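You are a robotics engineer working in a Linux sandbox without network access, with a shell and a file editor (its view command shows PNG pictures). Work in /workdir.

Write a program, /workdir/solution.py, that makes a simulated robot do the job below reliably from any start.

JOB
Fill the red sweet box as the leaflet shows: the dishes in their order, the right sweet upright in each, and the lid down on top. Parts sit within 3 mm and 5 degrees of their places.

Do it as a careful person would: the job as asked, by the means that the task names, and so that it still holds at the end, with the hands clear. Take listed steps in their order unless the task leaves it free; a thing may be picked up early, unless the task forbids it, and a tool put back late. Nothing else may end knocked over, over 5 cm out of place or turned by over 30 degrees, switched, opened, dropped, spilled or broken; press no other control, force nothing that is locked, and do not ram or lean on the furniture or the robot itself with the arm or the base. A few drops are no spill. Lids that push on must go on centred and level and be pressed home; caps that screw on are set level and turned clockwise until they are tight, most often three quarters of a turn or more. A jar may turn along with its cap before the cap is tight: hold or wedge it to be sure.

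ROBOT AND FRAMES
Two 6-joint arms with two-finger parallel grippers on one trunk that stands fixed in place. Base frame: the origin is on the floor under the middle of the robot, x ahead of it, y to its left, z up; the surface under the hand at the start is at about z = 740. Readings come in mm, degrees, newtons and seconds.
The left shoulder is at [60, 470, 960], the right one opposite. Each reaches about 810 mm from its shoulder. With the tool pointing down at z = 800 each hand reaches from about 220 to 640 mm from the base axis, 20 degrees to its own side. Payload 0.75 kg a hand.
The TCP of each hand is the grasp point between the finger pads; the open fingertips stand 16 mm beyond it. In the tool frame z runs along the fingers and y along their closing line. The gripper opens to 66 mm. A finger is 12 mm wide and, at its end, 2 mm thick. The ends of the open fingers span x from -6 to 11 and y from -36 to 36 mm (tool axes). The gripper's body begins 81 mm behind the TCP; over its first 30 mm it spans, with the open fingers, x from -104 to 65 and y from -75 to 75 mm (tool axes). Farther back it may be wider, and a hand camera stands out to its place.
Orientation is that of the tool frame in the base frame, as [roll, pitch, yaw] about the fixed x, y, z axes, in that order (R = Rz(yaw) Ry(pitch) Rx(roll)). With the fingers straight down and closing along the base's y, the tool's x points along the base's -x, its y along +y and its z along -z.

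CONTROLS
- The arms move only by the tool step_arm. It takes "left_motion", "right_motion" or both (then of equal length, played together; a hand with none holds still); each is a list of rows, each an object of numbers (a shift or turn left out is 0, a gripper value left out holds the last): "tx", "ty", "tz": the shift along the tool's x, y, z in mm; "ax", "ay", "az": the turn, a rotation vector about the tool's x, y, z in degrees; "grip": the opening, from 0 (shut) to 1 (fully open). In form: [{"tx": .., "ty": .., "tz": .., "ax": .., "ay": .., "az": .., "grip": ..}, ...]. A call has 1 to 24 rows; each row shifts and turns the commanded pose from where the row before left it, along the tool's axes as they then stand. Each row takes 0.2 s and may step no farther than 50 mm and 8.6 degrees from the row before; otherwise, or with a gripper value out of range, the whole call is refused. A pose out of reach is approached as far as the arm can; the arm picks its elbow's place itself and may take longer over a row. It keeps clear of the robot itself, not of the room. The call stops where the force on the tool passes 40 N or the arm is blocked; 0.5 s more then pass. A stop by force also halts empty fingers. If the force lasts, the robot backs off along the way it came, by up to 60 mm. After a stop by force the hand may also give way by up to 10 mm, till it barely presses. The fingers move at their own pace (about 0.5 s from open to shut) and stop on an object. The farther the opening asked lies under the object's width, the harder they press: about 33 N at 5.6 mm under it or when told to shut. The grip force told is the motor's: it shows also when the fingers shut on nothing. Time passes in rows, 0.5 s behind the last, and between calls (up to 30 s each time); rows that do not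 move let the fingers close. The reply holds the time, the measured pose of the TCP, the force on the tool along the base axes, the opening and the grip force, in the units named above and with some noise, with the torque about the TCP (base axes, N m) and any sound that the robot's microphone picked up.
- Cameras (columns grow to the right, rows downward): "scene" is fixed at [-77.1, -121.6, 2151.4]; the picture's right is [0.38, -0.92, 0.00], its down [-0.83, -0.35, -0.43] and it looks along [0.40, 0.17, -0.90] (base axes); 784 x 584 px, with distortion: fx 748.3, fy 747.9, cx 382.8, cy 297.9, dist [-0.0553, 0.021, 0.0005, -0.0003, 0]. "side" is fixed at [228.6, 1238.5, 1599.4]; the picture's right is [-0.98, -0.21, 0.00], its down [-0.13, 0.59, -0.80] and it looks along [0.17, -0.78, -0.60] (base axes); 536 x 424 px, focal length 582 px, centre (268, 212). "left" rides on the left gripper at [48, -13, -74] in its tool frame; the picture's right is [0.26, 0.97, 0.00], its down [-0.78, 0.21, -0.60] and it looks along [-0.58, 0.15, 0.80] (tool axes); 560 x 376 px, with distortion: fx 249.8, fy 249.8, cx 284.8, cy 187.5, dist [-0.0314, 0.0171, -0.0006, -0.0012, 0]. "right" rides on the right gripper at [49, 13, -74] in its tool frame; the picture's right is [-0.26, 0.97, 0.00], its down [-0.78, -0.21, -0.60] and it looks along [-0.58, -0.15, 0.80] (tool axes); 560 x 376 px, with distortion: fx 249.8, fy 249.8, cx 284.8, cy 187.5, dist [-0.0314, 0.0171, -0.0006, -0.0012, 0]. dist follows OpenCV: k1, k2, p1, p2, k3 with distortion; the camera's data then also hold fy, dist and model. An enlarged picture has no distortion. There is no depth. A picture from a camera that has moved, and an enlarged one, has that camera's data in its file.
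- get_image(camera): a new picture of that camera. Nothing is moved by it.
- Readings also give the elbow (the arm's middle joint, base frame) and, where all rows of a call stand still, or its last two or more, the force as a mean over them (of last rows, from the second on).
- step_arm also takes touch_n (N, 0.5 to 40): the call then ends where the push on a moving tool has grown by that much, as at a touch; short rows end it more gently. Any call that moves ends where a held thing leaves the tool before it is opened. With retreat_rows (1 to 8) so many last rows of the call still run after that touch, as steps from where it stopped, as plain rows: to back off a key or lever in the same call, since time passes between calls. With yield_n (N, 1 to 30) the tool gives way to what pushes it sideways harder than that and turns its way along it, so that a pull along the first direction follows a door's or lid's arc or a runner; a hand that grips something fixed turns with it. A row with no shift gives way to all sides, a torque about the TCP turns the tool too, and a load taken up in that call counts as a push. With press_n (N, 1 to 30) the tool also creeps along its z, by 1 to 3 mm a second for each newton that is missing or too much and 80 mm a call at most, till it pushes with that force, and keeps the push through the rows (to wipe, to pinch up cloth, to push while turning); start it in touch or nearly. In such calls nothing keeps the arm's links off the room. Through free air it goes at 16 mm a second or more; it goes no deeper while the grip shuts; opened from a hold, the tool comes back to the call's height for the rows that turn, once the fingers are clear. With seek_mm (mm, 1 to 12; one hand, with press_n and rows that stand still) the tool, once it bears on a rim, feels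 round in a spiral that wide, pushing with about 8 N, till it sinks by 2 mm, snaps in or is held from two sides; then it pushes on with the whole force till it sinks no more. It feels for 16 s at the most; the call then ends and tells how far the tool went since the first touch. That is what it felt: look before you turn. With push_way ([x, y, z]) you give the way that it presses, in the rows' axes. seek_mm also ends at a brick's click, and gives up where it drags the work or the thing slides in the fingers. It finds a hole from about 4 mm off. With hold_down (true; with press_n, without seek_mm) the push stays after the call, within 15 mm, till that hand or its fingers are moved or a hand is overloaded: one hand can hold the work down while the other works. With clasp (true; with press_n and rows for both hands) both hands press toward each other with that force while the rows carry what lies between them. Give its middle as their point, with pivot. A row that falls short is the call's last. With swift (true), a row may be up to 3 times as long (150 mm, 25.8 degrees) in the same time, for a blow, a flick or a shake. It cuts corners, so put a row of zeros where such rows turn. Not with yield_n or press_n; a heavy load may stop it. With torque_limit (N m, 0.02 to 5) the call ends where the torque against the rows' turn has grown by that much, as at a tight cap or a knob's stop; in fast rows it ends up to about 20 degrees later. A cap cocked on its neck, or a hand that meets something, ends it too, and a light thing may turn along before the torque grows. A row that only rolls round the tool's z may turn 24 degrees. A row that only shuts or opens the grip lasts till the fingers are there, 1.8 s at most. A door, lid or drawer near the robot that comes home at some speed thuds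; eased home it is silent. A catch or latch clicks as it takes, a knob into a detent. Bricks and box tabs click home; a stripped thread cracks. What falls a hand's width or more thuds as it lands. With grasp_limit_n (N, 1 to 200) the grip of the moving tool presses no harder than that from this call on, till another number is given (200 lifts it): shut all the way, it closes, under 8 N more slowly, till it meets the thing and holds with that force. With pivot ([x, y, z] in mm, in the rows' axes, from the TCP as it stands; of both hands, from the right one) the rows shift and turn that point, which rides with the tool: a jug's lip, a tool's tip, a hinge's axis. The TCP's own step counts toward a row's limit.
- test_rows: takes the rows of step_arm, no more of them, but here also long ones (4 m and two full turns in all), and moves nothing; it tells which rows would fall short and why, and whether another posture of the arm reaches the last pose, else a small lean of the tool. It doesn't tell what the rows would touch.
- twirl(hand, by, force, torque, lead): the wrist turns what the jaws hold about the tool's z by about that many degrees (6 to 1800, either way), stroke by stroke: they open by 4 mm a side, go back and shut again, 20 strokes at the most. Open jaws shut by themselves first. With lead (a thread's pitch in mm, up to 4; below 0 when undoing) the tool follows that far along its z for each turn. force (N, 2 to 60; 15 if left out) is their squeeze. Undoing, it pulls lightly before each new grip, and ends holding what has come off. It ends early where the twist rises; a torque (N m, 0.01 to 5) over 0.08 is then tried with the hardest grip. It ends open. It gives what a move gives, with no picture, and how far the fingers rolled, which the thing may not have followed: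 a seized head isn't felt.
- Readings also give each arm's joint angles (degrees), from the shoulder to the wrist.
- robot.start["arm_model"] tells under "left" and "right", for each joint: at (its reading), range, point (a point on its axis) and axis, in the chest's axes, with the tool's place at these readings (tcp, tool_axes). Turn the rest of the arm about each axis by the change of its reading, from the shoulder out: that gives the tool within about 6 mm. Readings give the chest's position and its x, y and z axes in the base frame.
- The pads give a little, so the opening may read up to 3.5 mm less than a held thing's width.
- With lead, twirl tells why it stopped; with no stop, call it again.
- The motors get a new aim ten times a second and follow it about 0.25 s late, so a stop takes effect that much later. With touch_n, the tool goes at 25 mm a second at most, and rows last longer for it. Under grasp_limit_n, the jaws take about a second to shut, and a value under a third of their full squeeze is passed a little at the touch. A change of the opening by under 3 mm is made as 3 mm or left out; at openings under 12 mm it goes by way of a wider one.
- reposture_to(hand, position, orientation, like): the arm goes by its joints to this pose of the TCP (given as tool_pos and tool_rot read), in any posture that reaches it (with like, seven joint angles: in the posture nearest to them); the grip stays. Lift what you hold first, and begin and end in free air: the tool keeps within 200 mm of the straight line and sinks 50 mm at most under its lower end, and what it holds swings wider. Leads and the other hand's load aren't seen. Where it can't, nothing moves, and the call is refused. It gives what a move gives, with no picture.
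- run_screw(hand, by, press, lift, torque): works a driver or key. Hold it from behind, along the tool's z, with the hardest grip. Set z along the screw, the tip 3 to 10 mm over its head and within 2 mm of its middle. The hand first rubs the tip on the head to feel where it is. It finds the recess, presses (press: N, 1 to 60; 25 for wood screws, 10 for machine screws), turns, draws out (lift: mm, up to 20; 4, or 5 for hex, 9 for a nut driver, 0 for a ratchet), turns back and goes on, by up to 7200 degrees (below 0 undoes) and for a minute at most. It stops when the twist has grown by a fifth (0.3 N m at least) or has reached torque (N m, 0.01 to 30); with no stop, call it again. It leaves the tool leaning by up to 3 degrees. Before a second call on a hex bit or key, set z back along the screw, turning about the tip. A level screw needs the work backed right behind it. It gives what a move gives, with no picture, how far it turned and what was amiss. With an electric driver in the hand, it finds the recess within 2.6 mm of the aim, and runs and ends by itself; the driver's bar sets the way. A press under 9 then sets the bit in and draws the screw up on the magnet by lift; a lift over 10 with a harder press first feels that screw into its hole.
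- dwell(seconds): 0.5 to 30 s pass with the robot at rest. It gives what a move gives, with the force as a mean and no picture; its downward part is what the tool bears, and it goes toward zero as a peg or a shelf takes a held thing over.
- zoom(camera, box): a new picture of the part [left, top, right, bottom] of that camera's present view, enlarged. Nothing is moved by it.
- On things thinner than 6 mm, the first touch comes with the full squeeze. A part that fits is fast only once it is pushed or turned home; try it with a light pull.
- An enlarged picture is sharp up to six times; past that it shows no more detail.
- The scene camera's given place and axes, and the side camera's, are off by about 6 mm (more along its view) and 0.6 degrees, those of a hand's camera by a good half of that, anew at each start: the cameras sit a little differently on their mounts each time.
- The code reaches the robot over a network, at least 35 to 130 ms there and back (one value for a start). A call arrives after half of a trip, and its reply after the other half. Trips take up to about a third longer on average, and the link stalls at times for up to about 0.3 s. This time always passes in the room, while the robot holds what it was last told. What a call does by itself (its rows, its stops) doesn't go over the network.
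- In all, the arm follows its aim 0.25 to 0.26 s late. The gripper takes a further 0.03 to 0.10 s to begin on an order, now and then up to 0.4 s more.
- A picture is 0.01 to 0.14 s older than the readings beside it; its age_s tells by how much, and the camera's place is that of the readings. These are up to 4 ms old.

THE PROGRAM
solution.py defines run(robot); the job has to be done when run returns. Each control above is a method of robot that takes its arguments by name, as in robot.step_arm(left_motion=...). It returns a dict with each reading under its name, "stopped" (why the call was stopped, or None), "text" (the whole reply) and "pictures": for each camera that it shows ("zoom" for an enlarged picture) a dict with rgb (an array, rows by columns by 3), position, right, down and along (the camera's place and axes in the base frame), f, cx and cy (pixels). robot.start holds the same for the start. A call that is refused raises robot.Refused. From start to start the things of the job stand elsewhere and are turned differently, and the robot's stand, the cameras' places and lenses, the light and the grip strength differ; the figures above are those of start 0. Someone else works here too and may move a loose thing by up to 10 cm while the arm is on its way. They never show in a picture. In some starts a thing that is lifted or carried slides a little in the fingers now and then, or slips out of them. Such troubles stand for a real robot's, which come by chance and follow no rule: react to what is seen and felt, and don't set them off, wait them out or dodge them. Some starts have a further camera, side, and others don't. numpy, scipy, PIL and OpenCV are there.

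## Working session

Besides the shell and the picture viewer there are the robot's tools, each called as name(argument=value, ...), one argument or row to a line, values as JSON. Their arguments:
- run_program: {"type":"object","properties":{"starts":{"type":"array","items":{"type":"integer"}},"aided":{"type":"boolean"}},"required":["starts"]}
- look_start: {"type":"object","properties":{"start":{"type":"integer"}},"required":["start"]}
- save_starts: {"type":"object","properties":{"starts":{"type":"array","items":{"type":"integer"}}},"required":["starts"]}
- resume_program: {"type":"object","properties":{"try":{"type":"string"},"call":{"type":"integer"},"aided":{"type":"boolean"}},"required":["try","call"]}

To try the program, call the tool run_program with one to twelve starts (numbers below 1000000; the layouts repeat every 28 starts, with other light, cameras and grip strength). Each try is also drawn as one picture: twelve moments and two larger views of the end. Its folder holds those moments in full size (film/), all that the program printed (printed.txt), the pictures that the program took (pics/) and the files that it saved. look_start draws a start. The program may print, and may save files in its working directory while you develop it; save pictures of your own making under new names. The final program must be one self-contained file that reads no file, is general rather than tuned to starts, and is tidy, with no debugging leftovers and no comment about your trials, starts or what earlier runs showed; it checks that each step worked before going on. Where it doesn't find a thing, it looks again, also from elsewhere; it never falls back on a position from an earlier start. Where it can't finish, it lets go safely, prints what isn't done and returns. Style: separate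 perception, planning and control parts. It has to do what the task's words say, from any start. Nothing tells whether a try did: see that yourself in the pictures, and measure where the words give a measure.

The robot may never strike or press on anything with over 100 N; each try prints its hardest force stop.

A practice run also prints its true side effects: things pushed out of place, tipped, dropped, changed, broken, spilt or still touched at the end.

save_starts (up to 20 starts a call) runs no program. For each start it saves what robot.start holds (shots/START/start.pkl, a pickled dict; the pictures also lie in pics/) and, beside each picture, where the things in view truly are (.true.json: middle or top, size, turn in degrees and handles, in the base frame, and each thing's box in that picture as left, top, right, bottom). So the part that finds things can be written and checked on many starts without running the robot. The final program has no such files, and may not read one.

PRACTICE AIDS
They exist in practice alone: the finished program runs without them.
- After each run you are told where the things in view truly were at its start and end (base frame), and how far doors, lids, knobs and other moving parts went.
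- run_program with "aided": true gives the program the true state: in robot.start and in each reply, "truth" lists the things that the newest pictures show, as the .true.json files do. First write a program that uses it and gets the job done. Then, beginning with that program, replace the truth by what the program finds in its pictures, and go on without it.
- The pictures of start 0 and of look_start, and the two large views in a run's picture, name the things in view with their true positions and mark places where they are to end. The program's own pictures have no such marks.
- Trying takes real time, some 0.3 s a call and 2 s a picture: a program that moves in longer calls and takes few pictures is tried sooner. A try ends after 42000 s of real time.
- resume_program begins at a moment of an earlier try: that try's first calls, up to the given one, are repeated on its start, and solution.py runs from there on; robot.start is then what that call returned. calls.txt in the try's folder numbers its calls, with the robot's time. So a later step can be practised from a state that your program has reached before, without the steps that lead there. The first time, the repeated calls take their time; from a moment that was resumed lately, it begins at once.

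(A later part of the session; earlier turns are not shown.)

```bash
cd /workdir && wc -l src/*.py && ls runs dev
```

```text
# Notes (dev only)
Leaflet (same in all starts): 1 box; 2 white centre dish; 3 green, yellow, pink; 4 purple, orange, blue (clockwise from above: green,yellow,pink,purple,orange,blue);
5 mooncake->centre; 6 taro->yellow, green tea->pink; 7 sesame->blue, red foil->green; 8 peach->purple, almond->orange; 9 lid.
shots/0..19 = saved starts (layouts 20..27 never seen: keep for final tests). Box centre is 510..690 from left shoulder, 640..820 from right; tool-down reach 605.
Arm = ViperX/ALOHA2 (upper 300+60 offset, fore 300, wrist->TCP 200); dev/base.py has fk/ik + experiment helper X. Calls start from last COMMANDED pose.
Joint hysteresis (q-qcmd, deg): q1 +-.36, q2 .7+-.8, q3 -.25+-.55, q4..6 +-.25; decaying dither (8 rows) gives ~0.8mm sigma. runs/004_start0 has close-ups (*.png+*.pkl).
Keep prints short (run_program replies are long). Sim runs about real time.
   97 src/a_geometry.py
  276 src/b_parts.py
   66 src/c_kinematics.py
  187 src/d_vision.py
  205 src/e_world.py
  275 src/f_eyes.py
  260 src/g_planning.py
  111 src/h_control.py
  149 src/i_skills.py
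   68 src/j_job.py
 1694 total
dev:
ba0.pkl
ba1.pkl
ba2.pkl
base.py
build.sh
cams0.pkl
debug.py
e1.py
e2.py
e3.py
e4.py
ed.py
fix0.pkl
fix1.pkl
fix10.pkl
fix11.pkl
fix12.pkl
fix13.pkl
fix14.pkl
fix15.pkl
fix16.pkl
fix17.pkl
fix18.pkl
fix19.pkl
fix2.pkl
fix3.pkl
fix4.pkl
fix5.pkl
fix6.pkl
fix7.pkl
fix8.pkl
fix9.pkl
lib.py
m1.png
m2.png
m3.png
mont.py
o1.txt
o2.txt
t1.py
t10.py
t11.py
t12.py
t13.py
t14.py
t2.py
t3.py
t4.py
t5.py
t6.py
t7.py
t8.py
t9.py
v0.py
x.py

runs:
002_start0
003_start0
004_start0
005_start12
005_start3
006_start0
008_start12
```

```bash
cd /workdir && cat src/a_geometry.py src/b_parts.py src/c_kinematics.py
```

```text
import collections
import functools
import itertools

import cv2
import numpy as np
from scipy.spatial.transform import Rotation

# ======================================================================================
# Geometry (mm and degrees; a pose is a 4 x 4 matrix, a twist is [shift, rotation vector])
# ======================================================================================

UP = np.array([0.0, 0.0, 1.0])
norm = np.linalg.norm


def unit(v):
    v = np.asarray(v, float)
    return v / np.maximum(norm(v, axis=-1, keepdims=True), 1e-12)


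def turn(vector):
    return Rotation.from_rotvec(np.asarray(vector, float), degrees=True).as_matrix()


def turn_vector(rotation):
    return Rotation.from_matrix(rotation).as_rotvec(degrees=True)


def about(axis, angle):
    """Rotation about the x (0), y (1) or z (2) axis; several angles give several."""
    c, s = np.cos(np.radians(angle)), np.sin(np.radians(angle))
    i, j = (axis + 1) % 3, (axis + 2) % 3
    rotation = np.zeros((*np.shape(angle), 3, 3))
    for row, column, value in ((axis, axis, 1), (i, i, c), (i, j, -s), (j, i, s), (j, j, c)):
        rotation[..., row, column] = value
    return rotation


def pose(position=(0, 0, 0), rotation=None):
    result = np.eye(4)
    result[:3, 3] = position
    if rotation is not None:
        result[:3, :3] = rotation
    return result


def inverse(p):
    return pose(-p[:3, :3].T @ p[:3, 3], p[:3, :3].T)


def apply(p, points):
    """Points carried by a pose, or by each of several poses."""
    turned = np.asarray(points, float) @ np.swapaxes(p[..., :3, :3], -1, -2)
    return turned + (p[:3, 3] if p.ndim == 2 else p[..., None, :3, 3])


def shifted(p, shift):
    result = p.copy()
    result[..., :3, 3] += shift
    return result


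def twisted(p, twist):
    """The pose shifted, and turned about its own origin, along its parent's axes."""
    return pose(p[:3, 3] + twist[:3], turn(twist[3:]) @ p[:3, :3])


def twist_between(a, b):
    return np.r_[b[:3, 3] - a[:3, 3], turn_vector(b[:3, :3] @ a[:3, :3].T)]


def yaw_of(p):
    return np.degrees(np.arctan2(p[1, 0] - p[0, 1], p[0, 0] + p[1, 1]))


def tilt_of(p):
    return np.degrees(np.arccos(np.clip(p[2, 2], -1, 1)))


def wrap(angle, period=360.0):
    return (angle + period / 2) % period - period / 2


def heading(angle):
    return np.array([np.cos(np.radians(angle)), np.sin(np.radians(angle)), 0.0])


def cross_matrix(v):
    return np.array([[0, -v[2], v[1]], [v[2], 0, -v[0]], [-v[1], v[0], 0.0]])


def carry_twist(origin, target):
    """Matrix that restates a twist about one point as the same motion about another."""
    matrix = np.eye(6)
    matrix[:3, 3:] = -cross_matrix(np.radians(np.asarray(target) - origin))
    return matrix


# ======================================================================================
# The parts of the kit and the leaflet's recipe
# ======================================================================================

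TABLE_Z = 740.0
FANS = ("green", "yellow", "pink", "purple", "orange", "blue")  # clockwise from above
DISHES = ("white",) + FANS
DISH_OF = {"mooncake": "white", "taro": "yellow", "tea": "pink", "sesame": "blue",
           "foil": "green", "peach": "purple", "almond": "orange"}
SWEETS = tuple(DISH_OF)

SLOT_RADIUS = 62.5
BOX_FLOOR = 5.0
BOX_FLANGE = 8.7
DISH_FLOOR = 3.0
DISH_WALL = 2.75
BOARD_TOP = 6.0
KNOB_RADIUS = 11.0
KNOB_MIDDLE = 53.0


class Outline:
    """A convex polygon, given by the directions and distances of its sides."""

    def __init__(self, directions, distances):
        self.normals = np.array([heading(a) for a in directions])
        self.distances = np.zeros(len(self.normals)) + distances

    def corners(self, inset=0.0, z=0.0):
        n, d = self.normals[:, :2], self.distances - inset
        return np.array([[*np.linalg.solve([n[i - 1], n[i]], [d[i - 1], d[i]]), z]
                         for i in range(len(n))])

    def sides(self, points):
        return points @ self.normals.T - self.distances

    def distance(self, points):
        return self.sides(points).max(-1)


def hexagon(apothem):
    return Outline(range(30, 360, 60), apothem)


def circle(radius):
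    return Outline(range(0, 360, 30), radius)


def rectangle(x0, x1, y0, y1):
    return Outline((0, 90, 180, 270), (x1, y1, -x0, -y0))


class Shape:
    """Faces that hide things, edge pieces that show in pictures, prisms that are in the way."""

    symmetry = 360.0  # the turn that leaves it the same; 0 for round things
    waist = 0.0       # height of its origin over its base
    lean = 0.0        # how it stands on the table
    piece = 9.0

    def __init__(self):
        self.faces = np.zeros((0, 3, 3))
        self.pieces = np.zeros((0, 4, 3))  # middle, half length, normals of the two faces
        self.creases = np.zeros(0, bool)
        self.prisms = []                   # outline, top, thickness of the wall

    @property
    def outline(self):
        return self.prisms[0][0]

    @property
    def top(self):
        return self.prisms[0][1]

    def radius(self):
        return norm(self.outline.corners(), axis=1).max()

    def rim(self):
        """Points round its base."""
        corners = self.outline.corners(z=-self.waist)
        shares = np.arange(0, 1, min(1, 20 / self.radius))[:, None, None]
        return (corners * shares + np.roll(corners, 1, 0) * (1 - shares)).reshape(-1, 3)

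    def add_edge(self, a, b, normals, crease):
        count = max(1, round(norm(b - a) / self.piece))
        half = (b - a) / count / 2
        new = [(a + half * (2 * i + 1), half, *normals) for i in range(count)]
        self.pieces = np.r_[self.pieces, new]
        self.creases = np.r_[self.creases, [crease] * count]

    def add_bands(self, rings, marks, closed=True, capped=True, corners=False):
        """Joins rings of points by faces. Marks tell of each ring whether it shows
        always (=), only in outline (o) or never (.)."""
        rings = np.array(rings, float)
        count = rings.shape[1]
        sides = range(count if closed else count - 1)
        normals = np.zeros((len(rings) + 1, count, 3))
        normals[0], normals[-1] = -UP, UP if capped else -UP
        faces = []
        for j, i in itertools.product(range(len(rings) - 1), sides):
            (a, b), (d, c) = rings[j:j + 2, [i, (i + 1) % count]]
            normals[j + 1, i] = unit(np.cross(c - a, d - b))
            faces += [(a, b, c), (a, c, d)]
        if capped:
            faces += [rings[j, [0, i, i + 1]] for j in (0, -1) for i in range(1, count - 1)]
        self.faces = np.r_[self.faces, faces]
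        for (j, mark), i in itertools.product(enumerate(marks), sides):
            if mark != ".":
                self.add_edge(*rings[j, [i, (i + 1) % count]], normals[j:j + 2, i], mark == "=")
        for i in sides if corners else ():
            self.add_edge(*rings[-2:, i], normals[-2, [i - 1, i]], False)

    def edges(self, eye):
        """Middles and half lengths of the edge pieces that face the eye."""
        middle, half = self.pieces[:, 0], self.pieces[:, 1]
        one, other = (np.einsum("nkj,nj->kn", self.pieces[:, 2:], eye - middle) > 0)
        shown = (one != other) | (one & self.creases)
        return middle[shown], half[shown]

    def distance(self, points):
        """Distance of points from the shape, below zero inside it."""
        result = np.inf
        for outline, top, wall in self.prisms:
            side, up = outline.distance(points), points[..., 2] - top
            side = np.maximum(side, -side - wall)
            outside = np.hypot(np.maximum(side, 0), np.maximum(up, 0))
            result = np.minimum(result, outside + np.minimum(np.maximum(side, up), 0))
        return result

    def standing(self, x, y, yaw=0.0):
        return pose((x, y, TABLE_Z + self.waist), about(2, yaw) @ about(1, -self.lean))


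class Box(Shape):
    symmetry = 60.0

    def __init__(self):
        super().__init__()
        profile = ((101, 0), (101, BOX_FLANGE), (96.5, BOX_FLANGE), (96.5, 14.7), (95, 16),
                   (93.1, 16), (92.3, 14.8), (92.3, BOX_FLOOR))
        self.add_bands([hexagon(a).corners(z=z) for a, z in profile], "o=.=o=o=")
        hub, rim = hexagon(31).corners(), hexagon(93).corners()
        rib = ((1.55, BOX_FLOOR), (1.55, 9.1), (0, 11.6), (-1.55, 9.1), (-1.55, BOX_FLOOR))
        for i in range(6):
            for ends in (np.array([hub[i - 1], hub[i]]), np.array([hub[i], rim[i]])):
                across = unit(np.cross(ends[1] - ends[0], UP))
                self.add_bands([ends + across * w + UP * z for w, z in rib], ".=o=.", False, False)
        self.prisms = [(hexagon(96.5), 16, 4.2), (hexagon(101), BOX_FLANGE, 8),
                       (hexagon(101), BOX_FLOOR, np.inf)]


class Dish(Shape):
    def __init__(self, outline, symmetry):
        super().__init__()
        self.symmetry = symmetry
        profile = ((0, 0), (0, 24.4), (DISH_WALL, 24.4), (DISH_WALL, DISH_FLOOR))
        self.add_bands([outline.corners(inset, z) for inset, z in profile], "o==.")
        self.prisms = [(outline, 25.6, DISH_WALL), (outline, DISH_FLOOR, np.inf)]


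class Lid(Shape):
    symmetry = 60.0

    def __init__(self):
        super().__init__()
        profile = ((101, 0), (101, 35.6), (99, 37.9), (81.3, 37.9), (78, 37.9), (78, 35.9))
        self.add_bands([hexagon(a).corners(z=z) for a, z in profile], "ooo==.", capped=False)
        spoke = ((1.85, 35.9), (1.85, 37.4), (-1.85, 37.4), (-1.85, 35.9))
        for angle in range(0, 360, 60):
            ends, across = np.outer((20, 86), heading(angle)), heading(angle - 90)
            self.add_bands([ends + across * w + UP * z for w, z in spoke], "oooo", False, False)
        self.add_bands([circle(r).corners(z=z) for r, z in ((16, 36), (KNOB_RADIUS, 60))], "..")
        self.prisms = [(hexagon(101), 37.9, np.inf), (circle(KNOB_RADIUS), 61, np.inf)]


class Sheet(Shape):
    piece = 20.0

    def __init__(self, outline, top, lean=0.0):
        super().__init__()
        self.lean = lean
        self.add_bands([outline.corners(z=z) for z in (0, top)], "o=")
        self.prisms = [(outline, top, np.inf)]


class Sweet(Shape):
    """A round sweet; its origin lies at the height where it is gripped."""

    symmetry = 0.0
    OUTLINE_PIECES = 20

    def __init__(self, profile, waist, ball):
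        super().__init__()
        self.waist, self.ball = waist, ball
        self.foot = profile[0][0]
        self.width = 2 * max(r for r, _ in profile)
        self.skin = np.array([heading(a) * r + UP * (z - waist)
                              for r, z in profile for a in range(0, 360, 10)])
        self.add_bands([circle(r).corners(1.2, z - waist) for r, z in profile], "." * len(profile))
        self.prisms = [(circle(self.width / 2), profile[-1][1] - waist, np.inf)]

    def edges(self, eye):
        along = unit(-eye)
        right = unit(np.cross(along, (0.31, 0.95, 0.0)))
        rays = self.skin - eye
        flat = rays @ np.c_[right, np.cross(along, right)] / (rays @ along)[:, None]
        hull = cv2.convexHull((flat * norm(eye)).astype(np.float32), returnPoints=False)[:, 0]
        hull = np.r_[hull, hull[0]]
        run = np.r_[0, np.cumsum(norm(np.diff(flat[hull], axis=0), axis=1))]
        marks = np.linspace(0, run[-1], 2 * self.OUTLINE_PIECES + 1)
        points = np.array([np.interp(marks, run, c) for c in self.skin[hull].T]).T
        return points[1::2], (points[2::2] - points[:-1:2]) / 2


def cake(radius, height):
    return Sweet(((radius, 0), (radius, height - 2.2), (radius - 3, height - 0.5)), height / 2, False)


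class Fingers(Shape):
    """The two fingers in the tool frame, drawn fatter by a margin."""

    SECTIONS = ((-27, 30, 3, 24, -66), (-27, 30, 3, 24, -50),
                (-13, 14.8, 2.45, 13.5, -16), (-1.8, 8.3, -0.4, 1.4, 16))

    def __init__(self, opening, margin=0.0):
        super().__init__()
        for side in (-1, 1):
            rings = []
            for x0, x1, y0, y1, z in self.SECTIONS + margin * np.array([-1, 1, -1, 1, 1]):
                y0, y1 = side * (opening / 2 + y0), side * (opening / 2 + y1)
                rings.append([(x0, y0, z), (x1, y0, z), (x1, y1, z), (x0, y1, z)][::side])
            self.add_bands(rings, "...o", corners=True)


FAN_DISH = Dish(Outline((90, 210, 270, 330), (29, 28.75, 29, 28.75)), 360.0)
SHAPES = {
    "box": Box(),
    "lid": Lid(),
    "board": Sheet(rectangle(-27.5, 27.5, -230, 230), BOARD_TOP),
    "leaflet": Sheet(rectangle(3, 300, -210, 210), 1.0, lean=58.0),
    "white": Dish(hexagon(28.5), 60.0),
    **{colour: FAN_DISH for colour in FANS},
    "mooncake": cake(16.6, 19),
    "taro": cake(15.4, 18),
    "tea": cake(15.4, 18),
    "almond": cake(15.6, 17),
    "sesame": Sweet([(15 * np.cos(a), 11 + 15 * np.sin(a))
                     for a in np.radians((-47, -30, -15, 0, 15, 30, 45, 60, 75))], 11.0, True),
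    "foil": Sweet(((13, 0), (15, 4), (15, 8), (13.5, 13), (10, 17.5), (5, 20)), 8.0, True),
    "peach": Sweet(((13, 0), (15.5, 4), (16, 9), (14.5, 16), (10, 23), (3, 28)), 10.0, True),
}
TABLE_ROUND_BOARD = rectangle(-70, 630, -400, 800)


def slot_pose(slot):
    """Where a fan dish sits in the box; the slots count clockwise."""
    angle = 90 - 60 * slot
    return pose(heading(angle) * SLOT_RADIUS + UP * BOX_FLOOR, about(2, angle - 90))


def resting_sweet(sweet, position, board):
    """How a sweet rests there: on the table, on the board or leaning on the board's edge."""
    sides = SHAPES["board"].outline.sides(apply(inverse(board), position))
    beyond = sides.max()
    if beyond < 1.5 or beyond > sweet.foot + 0.5:
        return shifted(sweet.standing(*position[:2]), UP * BOARD_TOP * (beyond < 1.5))
    outward = board[:3, :3] @ SHAPES["board"].outline.normals[sides.argmax()]
    tilt = 0.0
    for _ in range(5):
        tilt = np.arctan2(BOARD_TOP, beyond - sweet.waist * np.sin(tilt) + sweet.foot * np.cos(tilt))
    height = TABLE_Z + sweet.foot * np.sin(tilt) + sweet.waist * np.cos(tilt)
    return pose((*position[:2], height), turn(np.degrees(tilt) * np.cross(UP, outward)))


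# ======================================================================================
# Kinematics of the arms
# ======================================================================================

HANDS = ("left", "right")
SHOULDER = {"left": np.array([60.0, 470.0, 960.0]), "right": np.array([60.0, -470.0, 960.0])}
JOINT_SIGNS = {"left": np.array([-1, 1, 1, -1, 1, -1]), "right": np.ones(6)}
JOINT_LOW = np.array([-110.0, -70.0, 30.0, -100.0, 18.0, -165.0])
JOINT_HIGH = np.array([110.0, 66.0, 165.0, 100.0, 118.0, 165.0])
UPPER_ARM = np.array([60.0, 0.0, 300.0])
CRANK = np.degrees(np.arctan2(UPPER_ARM[0], UPPER_ARM[2]))
FOREARM = 300.0
TOOL = pose((199.5, 0.0, 0.0), about(1, 90))
LINKS = (((0, 0, 0), 2, 0), ((0, 0, 0), 1, 0), (UPPER_ARM, 1, -90),  # offset, axis, zero
         ((FOREARM, 0, 0), 0, 0), ((0, 0, 0), 1, 0), ((0, 0, 0), 0, 0))


def forward(joints):
    """The tool's pose from the shoulder, and a point and the axis of each joint."""
    place, points, axes = np.eye(4), [], []
    for (offset, axis, zero), angle in zip(LINKS, joints):
        place = place @ pose(offset, about(axis, angle + zero))
        points.append(place[:3, 3])
        axes.append(place[:3, axis])
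    return place @ TOOL, np.array(points), np.array(axes)


def joint_slopes(tool, points, axes):
    """The tool's twist for a degree of each joint."""
    return np.c_[np.radians(np.cross(axes, tool[:3, 3] - points)), axes].T


def backward(tool):
    """The joints for a pose (or several) from the shoulder; too far, the arm is straight."""
    x, y, z = (tool[..., :3, 3] - tool[..., :3, 2] * TOOL[0, 3]).T
    upper, span = norm(UPPER_ARM), np.sqrt(x * x + y * y + z * z)
    cosines = ((upper ** 2 + span ** 2 - FOREARM ** 2) / (2 * upper * span),
               (FOREARM ** 2 + span ** 2 - upper ** 2) / (2 * FOREARM * span))
    at_shoulder, at_wrist = np.degrees(np.arccos(np.clip(cosines, -1, 1)))
    waist, rise = np.degrees(np.arctan2((y, z), (x, np.hypot(x, y))))
    forearm = about(2, waist) @ about(1, at_wrist - rise)
    w = (TOOL[:3, :3] @ np.swapaxes(tool[..., :3, :3], -1, -2) @ forearm).T
    wrist = np.degrees(np.arctan2((w[1, 0], np.hypot(w[0, 1], w[0, 2]), w[0, 1]),
                                  (-w[2, 0], w[0, 0], w[0, 2])))
    return np.array([waist, 90 - rise - at_shoulder - CRANK, at_shoulder + at_wrist + CRANK, *wrist]).T


def gravity_torques(joints):
    """What the arm's own weight does to each joint, in N m."""
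    _, shoulder, elbow, roll, bend, _ = np.radians(joints).T
    level, steep = np.sin(shoulder + elbow), -np.cos(shoulder + elbow)
    at_elbow = 3.4 * level + 0.63 * (level * np.cos(bend) - steep * np.cos(roll) * np.sin(bend))
    return np.array([0 * roll, at_elbow + 6.1 * np.sin(shoulder + np.radians(CRANK)), at_elbow,
                     -0.63 * level * np.sin(roll) * np.sin(bend),
                     0.63 * (level * np.cos(roll) * np.cos(bend) - steep * np.sin(bend)), 0 * roll]).T


def told_tool_pose(readings, hand):
    roll, pitch, yaw = readings[hand + "_tool_rot"]
    return pose(readings[hand + "_tool_pos"], about(2, yaw) @ about(1, pitch) @ about(0, roll))


def told_joints(readings, hand):
    return backward(shifted(told_tool_pose(readings, hand), -SHOULDER[hand]))
```

```bash
cd /workdir && cat src/d_vision.py src/e_world.py
```

```text
# ======================================================================================
# Perception: fitting shapes to the edges in one picture
# ======================================================================================

EDGE_DIRECTIONS = 12


def hidden(eye, points, faces):
    """Which points lie behind one of the triangles, seen from the eye."""
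    if not len(faces) or not len(points):
        return np.zeros(len(points), bool)
    a, b, c = (faces - eye).transpose(1, 0, 2)
    rays = points - eye
    volume = np.einsum("ij,ij->i", a, np.cross(b, c))
    u, v, w = (rays @ (np.cross(p, q) * np.sign(volume)[:, None]).T
               for p, q in ((a, b), (b, c), (c, a)))
    behind = (u + v + w) * (1 - 0.6 / norm(rays, axis=1))[:, None] > np.abs(volume)
    return ((u >= 0) & (v >= 0) & (w >= 0) & behind).any(1)


class View:
    """A picture without distortion. Points are given in its camera's frame."""

    def __init__(self, picture):
        self.rgb, self.f = picture["rgb"], picture["f"]
        self.centre = np.array([picture["cx"], picture["cy"]])
        self.size = np.array(self.rgb.shape[1::-1])
        self.lens = np.array([[self.f, 0, self.centre[0]], [0, self.f, self.centre[1]], [0, 0, 1]])
        if picture.get("dist") is not None:
            real = self.lens.copy()
            real[1, 1] = picture["fy"]
            self.rgb = cv2.remap(
                self.rgb, *cv2.initUndistortRectifyMap(real, np.array(picture["dist"]), None,
                                                       self.lens, self.size, cv2.CV_32FC1),
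                cv2.INTER_CUBIC, borderMode=cv2.BORDER_REPLICATE)
        axes = np.c_[picture["right"], picture["down"], picture["along"]]
        self.told_pose = pose(picture["position"], Rotation.from_matrix(axes).as_matrix())
        self.log = np.log(cv2.GaussianBlur(self.rgb.astype(np.float32), (0, 0), 0.6) + 25)

    def pixels(self, points):
        return points[..., :2] / np.maximum(points[..., 2:], 1) * self.f + self.centre

    def shows(self, points, margin=4):
        pixels = self.pixels(points)
        return (points[..., 2] > 20) & ((pixels > margin) & (pixels < self.size - 1 - margin)).all(-1)

    def directions(self, starts, ends):
        """The class of each edge piece's normal in the picture."""
        run = self.pixels(ends) - self.pixels(starts)
        share = np.arctan2(run[:, 1], run[:, 0]) / np.pi + 0.5
        return np.round(share * EDGE_DIRECTIONS).astype(int) % EDGE_DIRECTIONS

    def edge_distance(self):
        """For each class of direction, how far each pixel is from such an edge."""
        smooth = cv2.GaussianBlur(self.log, (0, 0), 0.7)
        gx, gy = cv2.Sobel(smooth, -1, 1, 0), cv2.Sobel(smooth, -1, 0, 1)
        xx, yy, xy = (gx * gx).sum(2), (gy * gy).sum(2), (gx * gy).sum(2)
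        angle, strength = 0.5 * np.arctan2(2 * xy, xx - yy), np.sqrt(xx + yy) * 250
        edges = cv2.Canny((strength * np.cos(angle)).astype(np.int16),
                          (strength * np.sin(angle)).astype(np.int16), 60, 130, L2gradient=True) > 0
        step = np.pi / EDGE_DIRECTIONS
        blank = [~edges | (np.abs(wrap(angle - k * step, np.pi)) > 1.1 * step)
                 for k in range(EDGE_DIRECTIONS)]
        return np.stack([cv2.distanceTransform(b.astype(np.uint8), cv2.DIST_L2, 3).clip(0, 99)
                         for b in blank])

    def nearest_edges(self, starts, ends, reach):
        """Looks across each piece for an edge: gives its pixel, its normal and a weight."""
        a, b = self.pixels(starts), self.pixels(ends)
        middle, normal = (a + b) / 2, unit(b - a)[:, ::-1] * (-1, 1)
        across, along = np.arange(-reach - 1, reach + 1.01, 0.5), np.linspace(-0.4, 0.4, 7)
        grid = (middle[:, None, None] + along[:, None, None] * (b - a)[:, None, None]
                + across[:, None] * normal[:, None, None])
        colours = cv2.remap(self.log, grid.astype(np.float32).reshape(len(a), -1, 2), None,
                            cv2.INTER_LINEAR, borderMode=cv2.BORDER_REPLICATE)
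        profile = colours.reshape(*grid.shape[:3], 3).mean(1)
        slope = norm(profile[:, 2:] - profile[:, :-2], axis=2)
        before, here, after, across = slope[:, :-2], slope[:, 1:-1], slope[:, 2:], across[2:-2]
        weight = ((here > before) & (here >= after) & (here > 0.025)) * here / (here + 0.1)
        offset = across + 0.25 * (before - after) / np.minimum(before - 2 * here + after, -1e-9)
        best = np.arange(len(a)), (weight * np.exp(-2 * (across / reach) ** 2)).argmax(1)
        return middle + normal * (offset[best] * (weight[best] > 0))[:, None], normal, weight[best]

    def colours_within(self, points):
        mask = np.zeros(self.rgb.shape[:2], np.uint8)
        cv2.fillConvexPoly(mask, cv2.convexHull(self.pixels(points).round().astype(np.int32)), 1)
        return self.log[mask > 0]


def visible_edges(view, shape, place, blockers=()):
    """The shape's edge pieces that the picture should show, with the shape at this place in
    the camera's frame and these triangles in the way."""
    middle, half = shape.edges(inverse(place)[:3, 3])
    points = apply(place, middle)
    keep = view.shows(points)
    for faces in (apply(place, shape.faces), *blockers):
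        keep[keep] = ~hidden(np.zeros(3), points[keep], faces)
    return middle[keep], half[keep]


def pixel_spread(view, edges, place, spread):
    """How many pixels the edges may be off, if the place is unsure by these twists (columns)."""
    points = edges[0][::max(1, len(edges[0]) // 20)]
    there = view.pixels(apply(place, points))
    moved = [view.pixels(apply(twisted(place, twist), points)) - there for twist in spread.T]
    return np.sqrt(np.square(moved).sum((0, 2)).mean())


def search_place(view, edges, place, spread, crowd=700, rounds=9):
    """The place, within some multiples of the spread, where the edges match best."""
    random = np.random.default_rng(0)
    middle, half = (e[::1 + len(e) // 160] for e in edges)
    classes = view.directions(apply(place, middle - half), apply(place, middle + half))
    arms = (middle @ place[:3, :3].T).astype(np.float32)
    trials = np.r_[np.zeros((1, spread.shape[1])), random.normal(size=(4 * crowd, spread.shape[1]))]
    for _ in range(rounds):
        twists = trials @ spread.T
        pixels = view.pixels(arms @ turn(twists[:, 3:]).transpose(0, 2, 1).astype(np.float32)
                             + (place[:3, 3] + twists[:, None, :3]).astype(np.float32))
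        slack = np.clip(np.sqrt(pixels[:200].var(0).sum(1).mean()) / 4, 1.2, 10)
        columns, rows = np.clip(pixels + 0.5, 0, view.size - 1).astype(int).transpose(2, 0, 1)
        scores = np.exp(-0.5 * (view.edge_distance[classes, rows, columns] / slack) ** 2).mean(1)
        elite = trials[np.argsort(0.002 * (trials ** 2).sum(1) - scores)[:40]]
        parent, one, other = random.integers(0, len(elite), (3, crowd))
        steps = (elite[one] - elite[other]) * random.uniform(0.1, 0.7, (crowd, 1))
        trials = np.r_[elite, elite[parent // random.integers(1, 4, crowd)] + steps]
    return twisted(place, spread @ trials[0])


class Fit:
    """A shape's place refined on the picture's edges. Its score is the share of the pieces
    that lie on an edge; slopes and misses are the weighted equations for a further twist."""

    def __init__(self, view, edges, place, spread):
        if pixel_spread(view, edges, place, spread) > 3:
            place = search_place(view, edges, place, spread)
        middle, half = edges
        self.place = place
        slack = max(1.0, 0.45 * view.f / np.median(apply(place, middle)[:, 2]))
        state = np.zeros(spread.shape[1])
        for reach in slack * np.array([4, 3, 2, 2]):
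            found, normal, weight = view.nearest_edges(
                apply(self.place, middle - half), apply(self.place, middle + half), reach)
            for step in range(3):
                points = apply(self.place, middle)
                misses = ((found - view.pixels(points)) * normal).sum(1) / slack
                pull = np.c_[normal, -(normal * points[:, :2]).sum(1) / points[:, 2]]
                pull *= view.f / points[:, 2:] / slack
                slopes = np.c_[pull, np.radians(np.cross(points - self.place[:3, 3], pull))]
                trust = np.sqrt(2 * weight / (1 + (misses * slack / (0.3 * reach)) ** 2))
                self.slopes, self.misses = slopes * trust[:, None], misses * trust
                if step < 2:
                    a = self.slopes @ spread
                    state += np.linalg.solve(a.T @ a + np.eye(len(state)), a.T @ self.misses - state)
                    self.place = twisted(place, spread @ state)
        self.score = np.mean(np.minimum(weight / 0.35, 1) / (1 + (misses / 1.3) ** 4))


def sweep_table(view, camera, shape, yaws, step, area):
    """Tries the shape all over an area (x0, x1, y0, y1) of the table. Gives the places that
    match better than their surroundings, the best first."""
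    x0, x1, y0, y1 = area
    grid = int((y1 - y0) / step) + 1, int((x1 - x0) / step) + 1
    to_camera = inverse(camera)
    scale = view.f / (camera[2, 3] - TABLE_Z)
    near = np.exp(-0.5 * (view.edge_distance / max(1.0, 0.7 * step * scale)) ** 2)
    near = [n - 0.7 * cv2.blur(n, (int(30 * scale),) * 2) for n in near]
    strides = view.lens @ to_camera[:3, [1, 0]] * step
    scores = np.zeros((len(yaws), *grid[::-1]), np.float32)
    for score, yaw in zip(scores, yaws):
        typical = to_camera @ shape.standing((x0 + x1) / 2, (y0 + y1) / 2, yaw)
        middle, half = shape.edges(inverse(typical)[:3, 3])
        keep = np.flatnonzero(~hidden(inverse(typical)[:3, 3], middle, shape.faces))
        keep = keep[np.linspace(0, len(keep) - 1, min(len(keep), 48)).astype(int)]
        classes = view.directions(apply(typical, middle - half), apply(typical, middle + half))
        corners = apply(to_camera @ shape.standing(x0, y0, yaw), middle) @ view.lens.T
        for i in keep:
            score += cv2.warpPerspective(near[classes[i]], np.c_[strides, corners[i]], grid,
                                         flags=cv2.INTER_NEAREST | cv2.WARP_INVERSE_MAP) / len(keep)
    best = scores.max(0)
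    window = np.ones((int(min(shape.radius, 60) / step) | 1,) * 2, np.uint8)
    peaks = np.argwhere((best == cv2.dilate(best, window)) & (best > 0.2))
    return [shape.standing(x0 + i * step, y0 + j * step, yaws[scores[:, i, j].argmax()])
            for i, j in sorted(peaks, key=lambda peak: -best[tuple(peak)])]


# ======================================================================================
# Perception: one Kalman filter over a tree of frames (arms, cameras and things)
# ======================================================================================

DRIFT = np.array([0.7, 0.7, 0.7, 0.3, 0.3, 0.3])  # what the arm's error model leaves over
DRIFT_RANGE = 60.0                                # joint travel over which that changes


def both_axes(rotation):
    return np.kron(np.eye(2), rotation)


class Rigid:
    def __init__(self, local):
        self.local = local

    def state(self):
        return self.local, np.eye(6)

    def correct(self, change):
        self.local = twisted(self.local, change)


class Linkage:
    """An arm whose true joint angles differ from the readings with posture and load."""

    SIGMAS = np.r_[[1.6] * 6, [0.9] * 12, 0.0, 0.2, 0.5, 1.0, 1.0, 0.0]

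    def __init__(self):
        self.joints = np.zeros(6)
        self.weights = np.zeros((4, 6))

    @staticmethod
    def features(joints):
        angles = np.radians(joints)
        return np.stack([np.ones_like(angles), np.sin(angles), np.cos(angles),
                         gravity_torques(joints)], -2)

    def errors(self, joints):
        return (self.features(joints) * self.weights).sum(-2)

    def state(self):
        chain = forward(self.joints + self.errors(self.joints))
        return chain[0], np.tile(joint_slopes(*chain), 4) * self.features(self.joints).ravel()

    def correct(self, change):
        self.weights = self.weights + change.reshape(4, 6)

    @property
    def local(self):
        return self.tool_at(self.joints)

    def tool_at(self, joints):
        return forward(joints + self.errors(joints))[0]

    def joints_for(self, tool):
        joints = true = backward(tool)
        for _ in range(3):
            joints = true - self.errors(joints)
        return joints


class World:
    def __init__(self):
        self.nodes, self.parents, self.spans = {}, {}, {}
        self.cov = np.zeros((0, 0))
        self.openings = {}
        for hand in HANDS:
            self.put(hand + " shoulder", None, pose(SHOULDER[hand]), (3, 3, 3, 0.3, 0.3, 0.3))
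            self.add(hand + " arm", hand + " shoulder", Linkage(), Linkage.SIGMAS)
            self.put(hand + " wrist", hand + " arm", pose(), (2, 2, 2, 0.7, 0.7, 0.7))
            self.put(hand, hand + " wrist", pose(), DRIFT)

    @property
    def things(self):
        return [name for name in SHAPES if name in self.nodes]

    def children(self, parent):
        return [name for name in self.things if self.parents[name] == parent]

    def add(self, name, parent, node, sigmas):
        if name not in self.spans:
            self.spans[name] = slice(len(self.cov), len(self.cov) + len(sigmas))
            self.cov = np.pad(self.cov, (0, len(sigmas)))
        self.nodes[name], self.parents[name] = node, parent
        self.cov[self.spans[name]] = self.cov[:, self.spans[name]] = 0
        self.loosen(name, sigmas)

    def put(self, name, parent, local, sigmas):
        self.add(name, parent, Rigid(local), sigmas)

    def hand_over(self, name, parent, sigmas):
        self.put(name, parent, self.place(name, parent), sigmas)

    def forget(self, name):
        for child in self.children(name):
            self.forget(child)
        self.nodes.pop(name, None)

    def loosen(self, name, sigmas):
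        self.cov[self.spans[name], self.spans[name]] += np.diag(np.square(sigmas))

    def read(self, readings):
        for hand in HANDS:
            joints = told_joints(readings, hand)
            kept = np.exp(-norm(joints - self.joints(hand)) / DRIFT_RANGE)
            self.nodes[hand + " arm"].joints = joints
            self.openings[hand] = readings[hand + "_opening"]
            self.nodes[hand].correct((kept - 1) * twist_between(pose(), self.nodes[hand].local))
            self.cov[self.spans[hand]] *= kept
            self.cov[:, self.spans[hand]] *= kept
            self.loosen(hand, DRIFT * np.sqrt(1 - kept ** 2))

    def frame(self, name):
        """A frame's pose in the base frame, and its twist for each unit of the state."""
        if name is None:
            return pose(), np.zeros((6, len(self.cov)))
        outer, slopes = self.frame(self.parents[name])
        local, own = self.nodes[name].state()
        place = outer @ local
        slopes = carry_twist(outer[:3, 3], place[:3, 3]) @ slopes
        slopes[:, self.spans[name]] += both_axes(outer[:3, :3]) @ own
        return place, slopes

    def relation(self, name, seen_from):
        (place, slopes), (outer, outer_slopes) = self.frame(name), self.frame(seen_from)
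        slopes = slopes - carry_twist(outer[:3, 3], place[:3, 3]) @ outer_slopes
        return inverse(outer) @ place, both_axes(outer[:3, :3].T) @ slopes

    def place(self, name, seen_from=None):
        place = pose() if name is None else self.place(self.parents[name]) @ self.nodes[name].local
        return place if seen_from is None else inverse(self.place(seen_from)) @ place

    def doubt(self, name, seen_from):
        slopes = self.relation(name, seen_from)[1]
        return slopes @ self.cov @ slopes.T

    def update(self, slopes, misses, noise, gate=np.inf):
        """Takes in a measurement, unless it is more surprising than the gate allows."""
        total = slopes @ self.cov @ slopes.T + noise
        if misses @ np.linalg.solve(total, misses) > gate:
            return False
        gain = np.linalg.solve(total, slopes @ self.cov).T
        self.cov -= gain @ total @ gain.T
        self.cov = (self.cov + self.cov.T) / 2
        for name, node in self.nodes.items():
            node.correct(gain[self.spans[name]] @ misses)
        return True

    def joints(self, hand):
        return self.nodes[hand + " arm"].joints

    def arm_parts(self, hand):
        return (self.nodes[hand + " shoulder"].local, self.nodes[hand + " arm"],
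                self.nodes[hand + " wrist"].local @ self.nodes[hand].local)

    def tool_at(self, hand, joints):
        shoulder, arm, wrist = self.arm_parts(hand)
        return shoulder @ arm.tool_at(joints) @ wrist

    def joints_for(self, hand, tool):
        """The joint readings at which the tool truly has this pose."""
        shoulder, arm, wrist = self.arm_parts(hand)
        return arm.joints_for(inverse(shoulder) @ tool @ inverse(wrist))

    def joints_within_reach(self, hand, tool):
        """The joints for this pose, or for one nearer to the shoulder if it is too far."""
        inward = unit((SHOULDER[hand] - tool[:3, 3]) * (1, 1, 0))
        for pull in range(0, 300, 2):
            joints = self.joints_for(hand, shifted(tool, inward * pull))
            if joints[2] > JOINT_LOW[2] - 6:
                break
        return joints

    def clearance(self, points, names):
        """How far each point is from the table and these things, up to 40 mm."""
        result = np.minimum(points[..., 2] - TABLE_Z, 40.0)
        for name in names:
            shape, place = SHAPES[name], self.place(name)
            near = np.hypot(points[..., 0] - place[0, 3], points[..., 1] - place[1, 3]) < shape.radius + 40
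            result[near] = np.minimum(result[near], shape.distance(apply(inverse(place), points[near])))
        return result

    def beyond_outline(self, name, points):
        return SHAPES[name].outline.distance(apply(inverse(self.place(name)), points))

    def beyond_table(self, points):
        return TABLE_ROUND_BOARD.distance(apply(inverse(self.place("board")), points))

    def resting(self, name, place):
        """The parent and the pose of a thing that rests at this spot."""
        shape, spot = SHAPES[name], place[:3, 3]
        standing = shape.standing(*spot[:2], yaw_of(place))
        if name != "box" and "box" in self.nodes and self.beyond_outline("box", spot) < -10:
            if name == "lid":
                return "box", shifted(standing, UP * BOX_FLANGE)
            return "box", shifted(standing, UP * (BOX_FLOOR + DISH_FLOOR * (name in SWEETS)))
        if name in SWEETS:
            return None, resting_sweet(shape, spot, self.place("board"))
        if name == "lid" and "board" in self.nodes:
            if self.beyond_outline("board", apply(standing, shape.rim)).min() < -1:
                return None, shifted(standing, UP * BOARD_TOP * 0.6)
        return None, standing
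```

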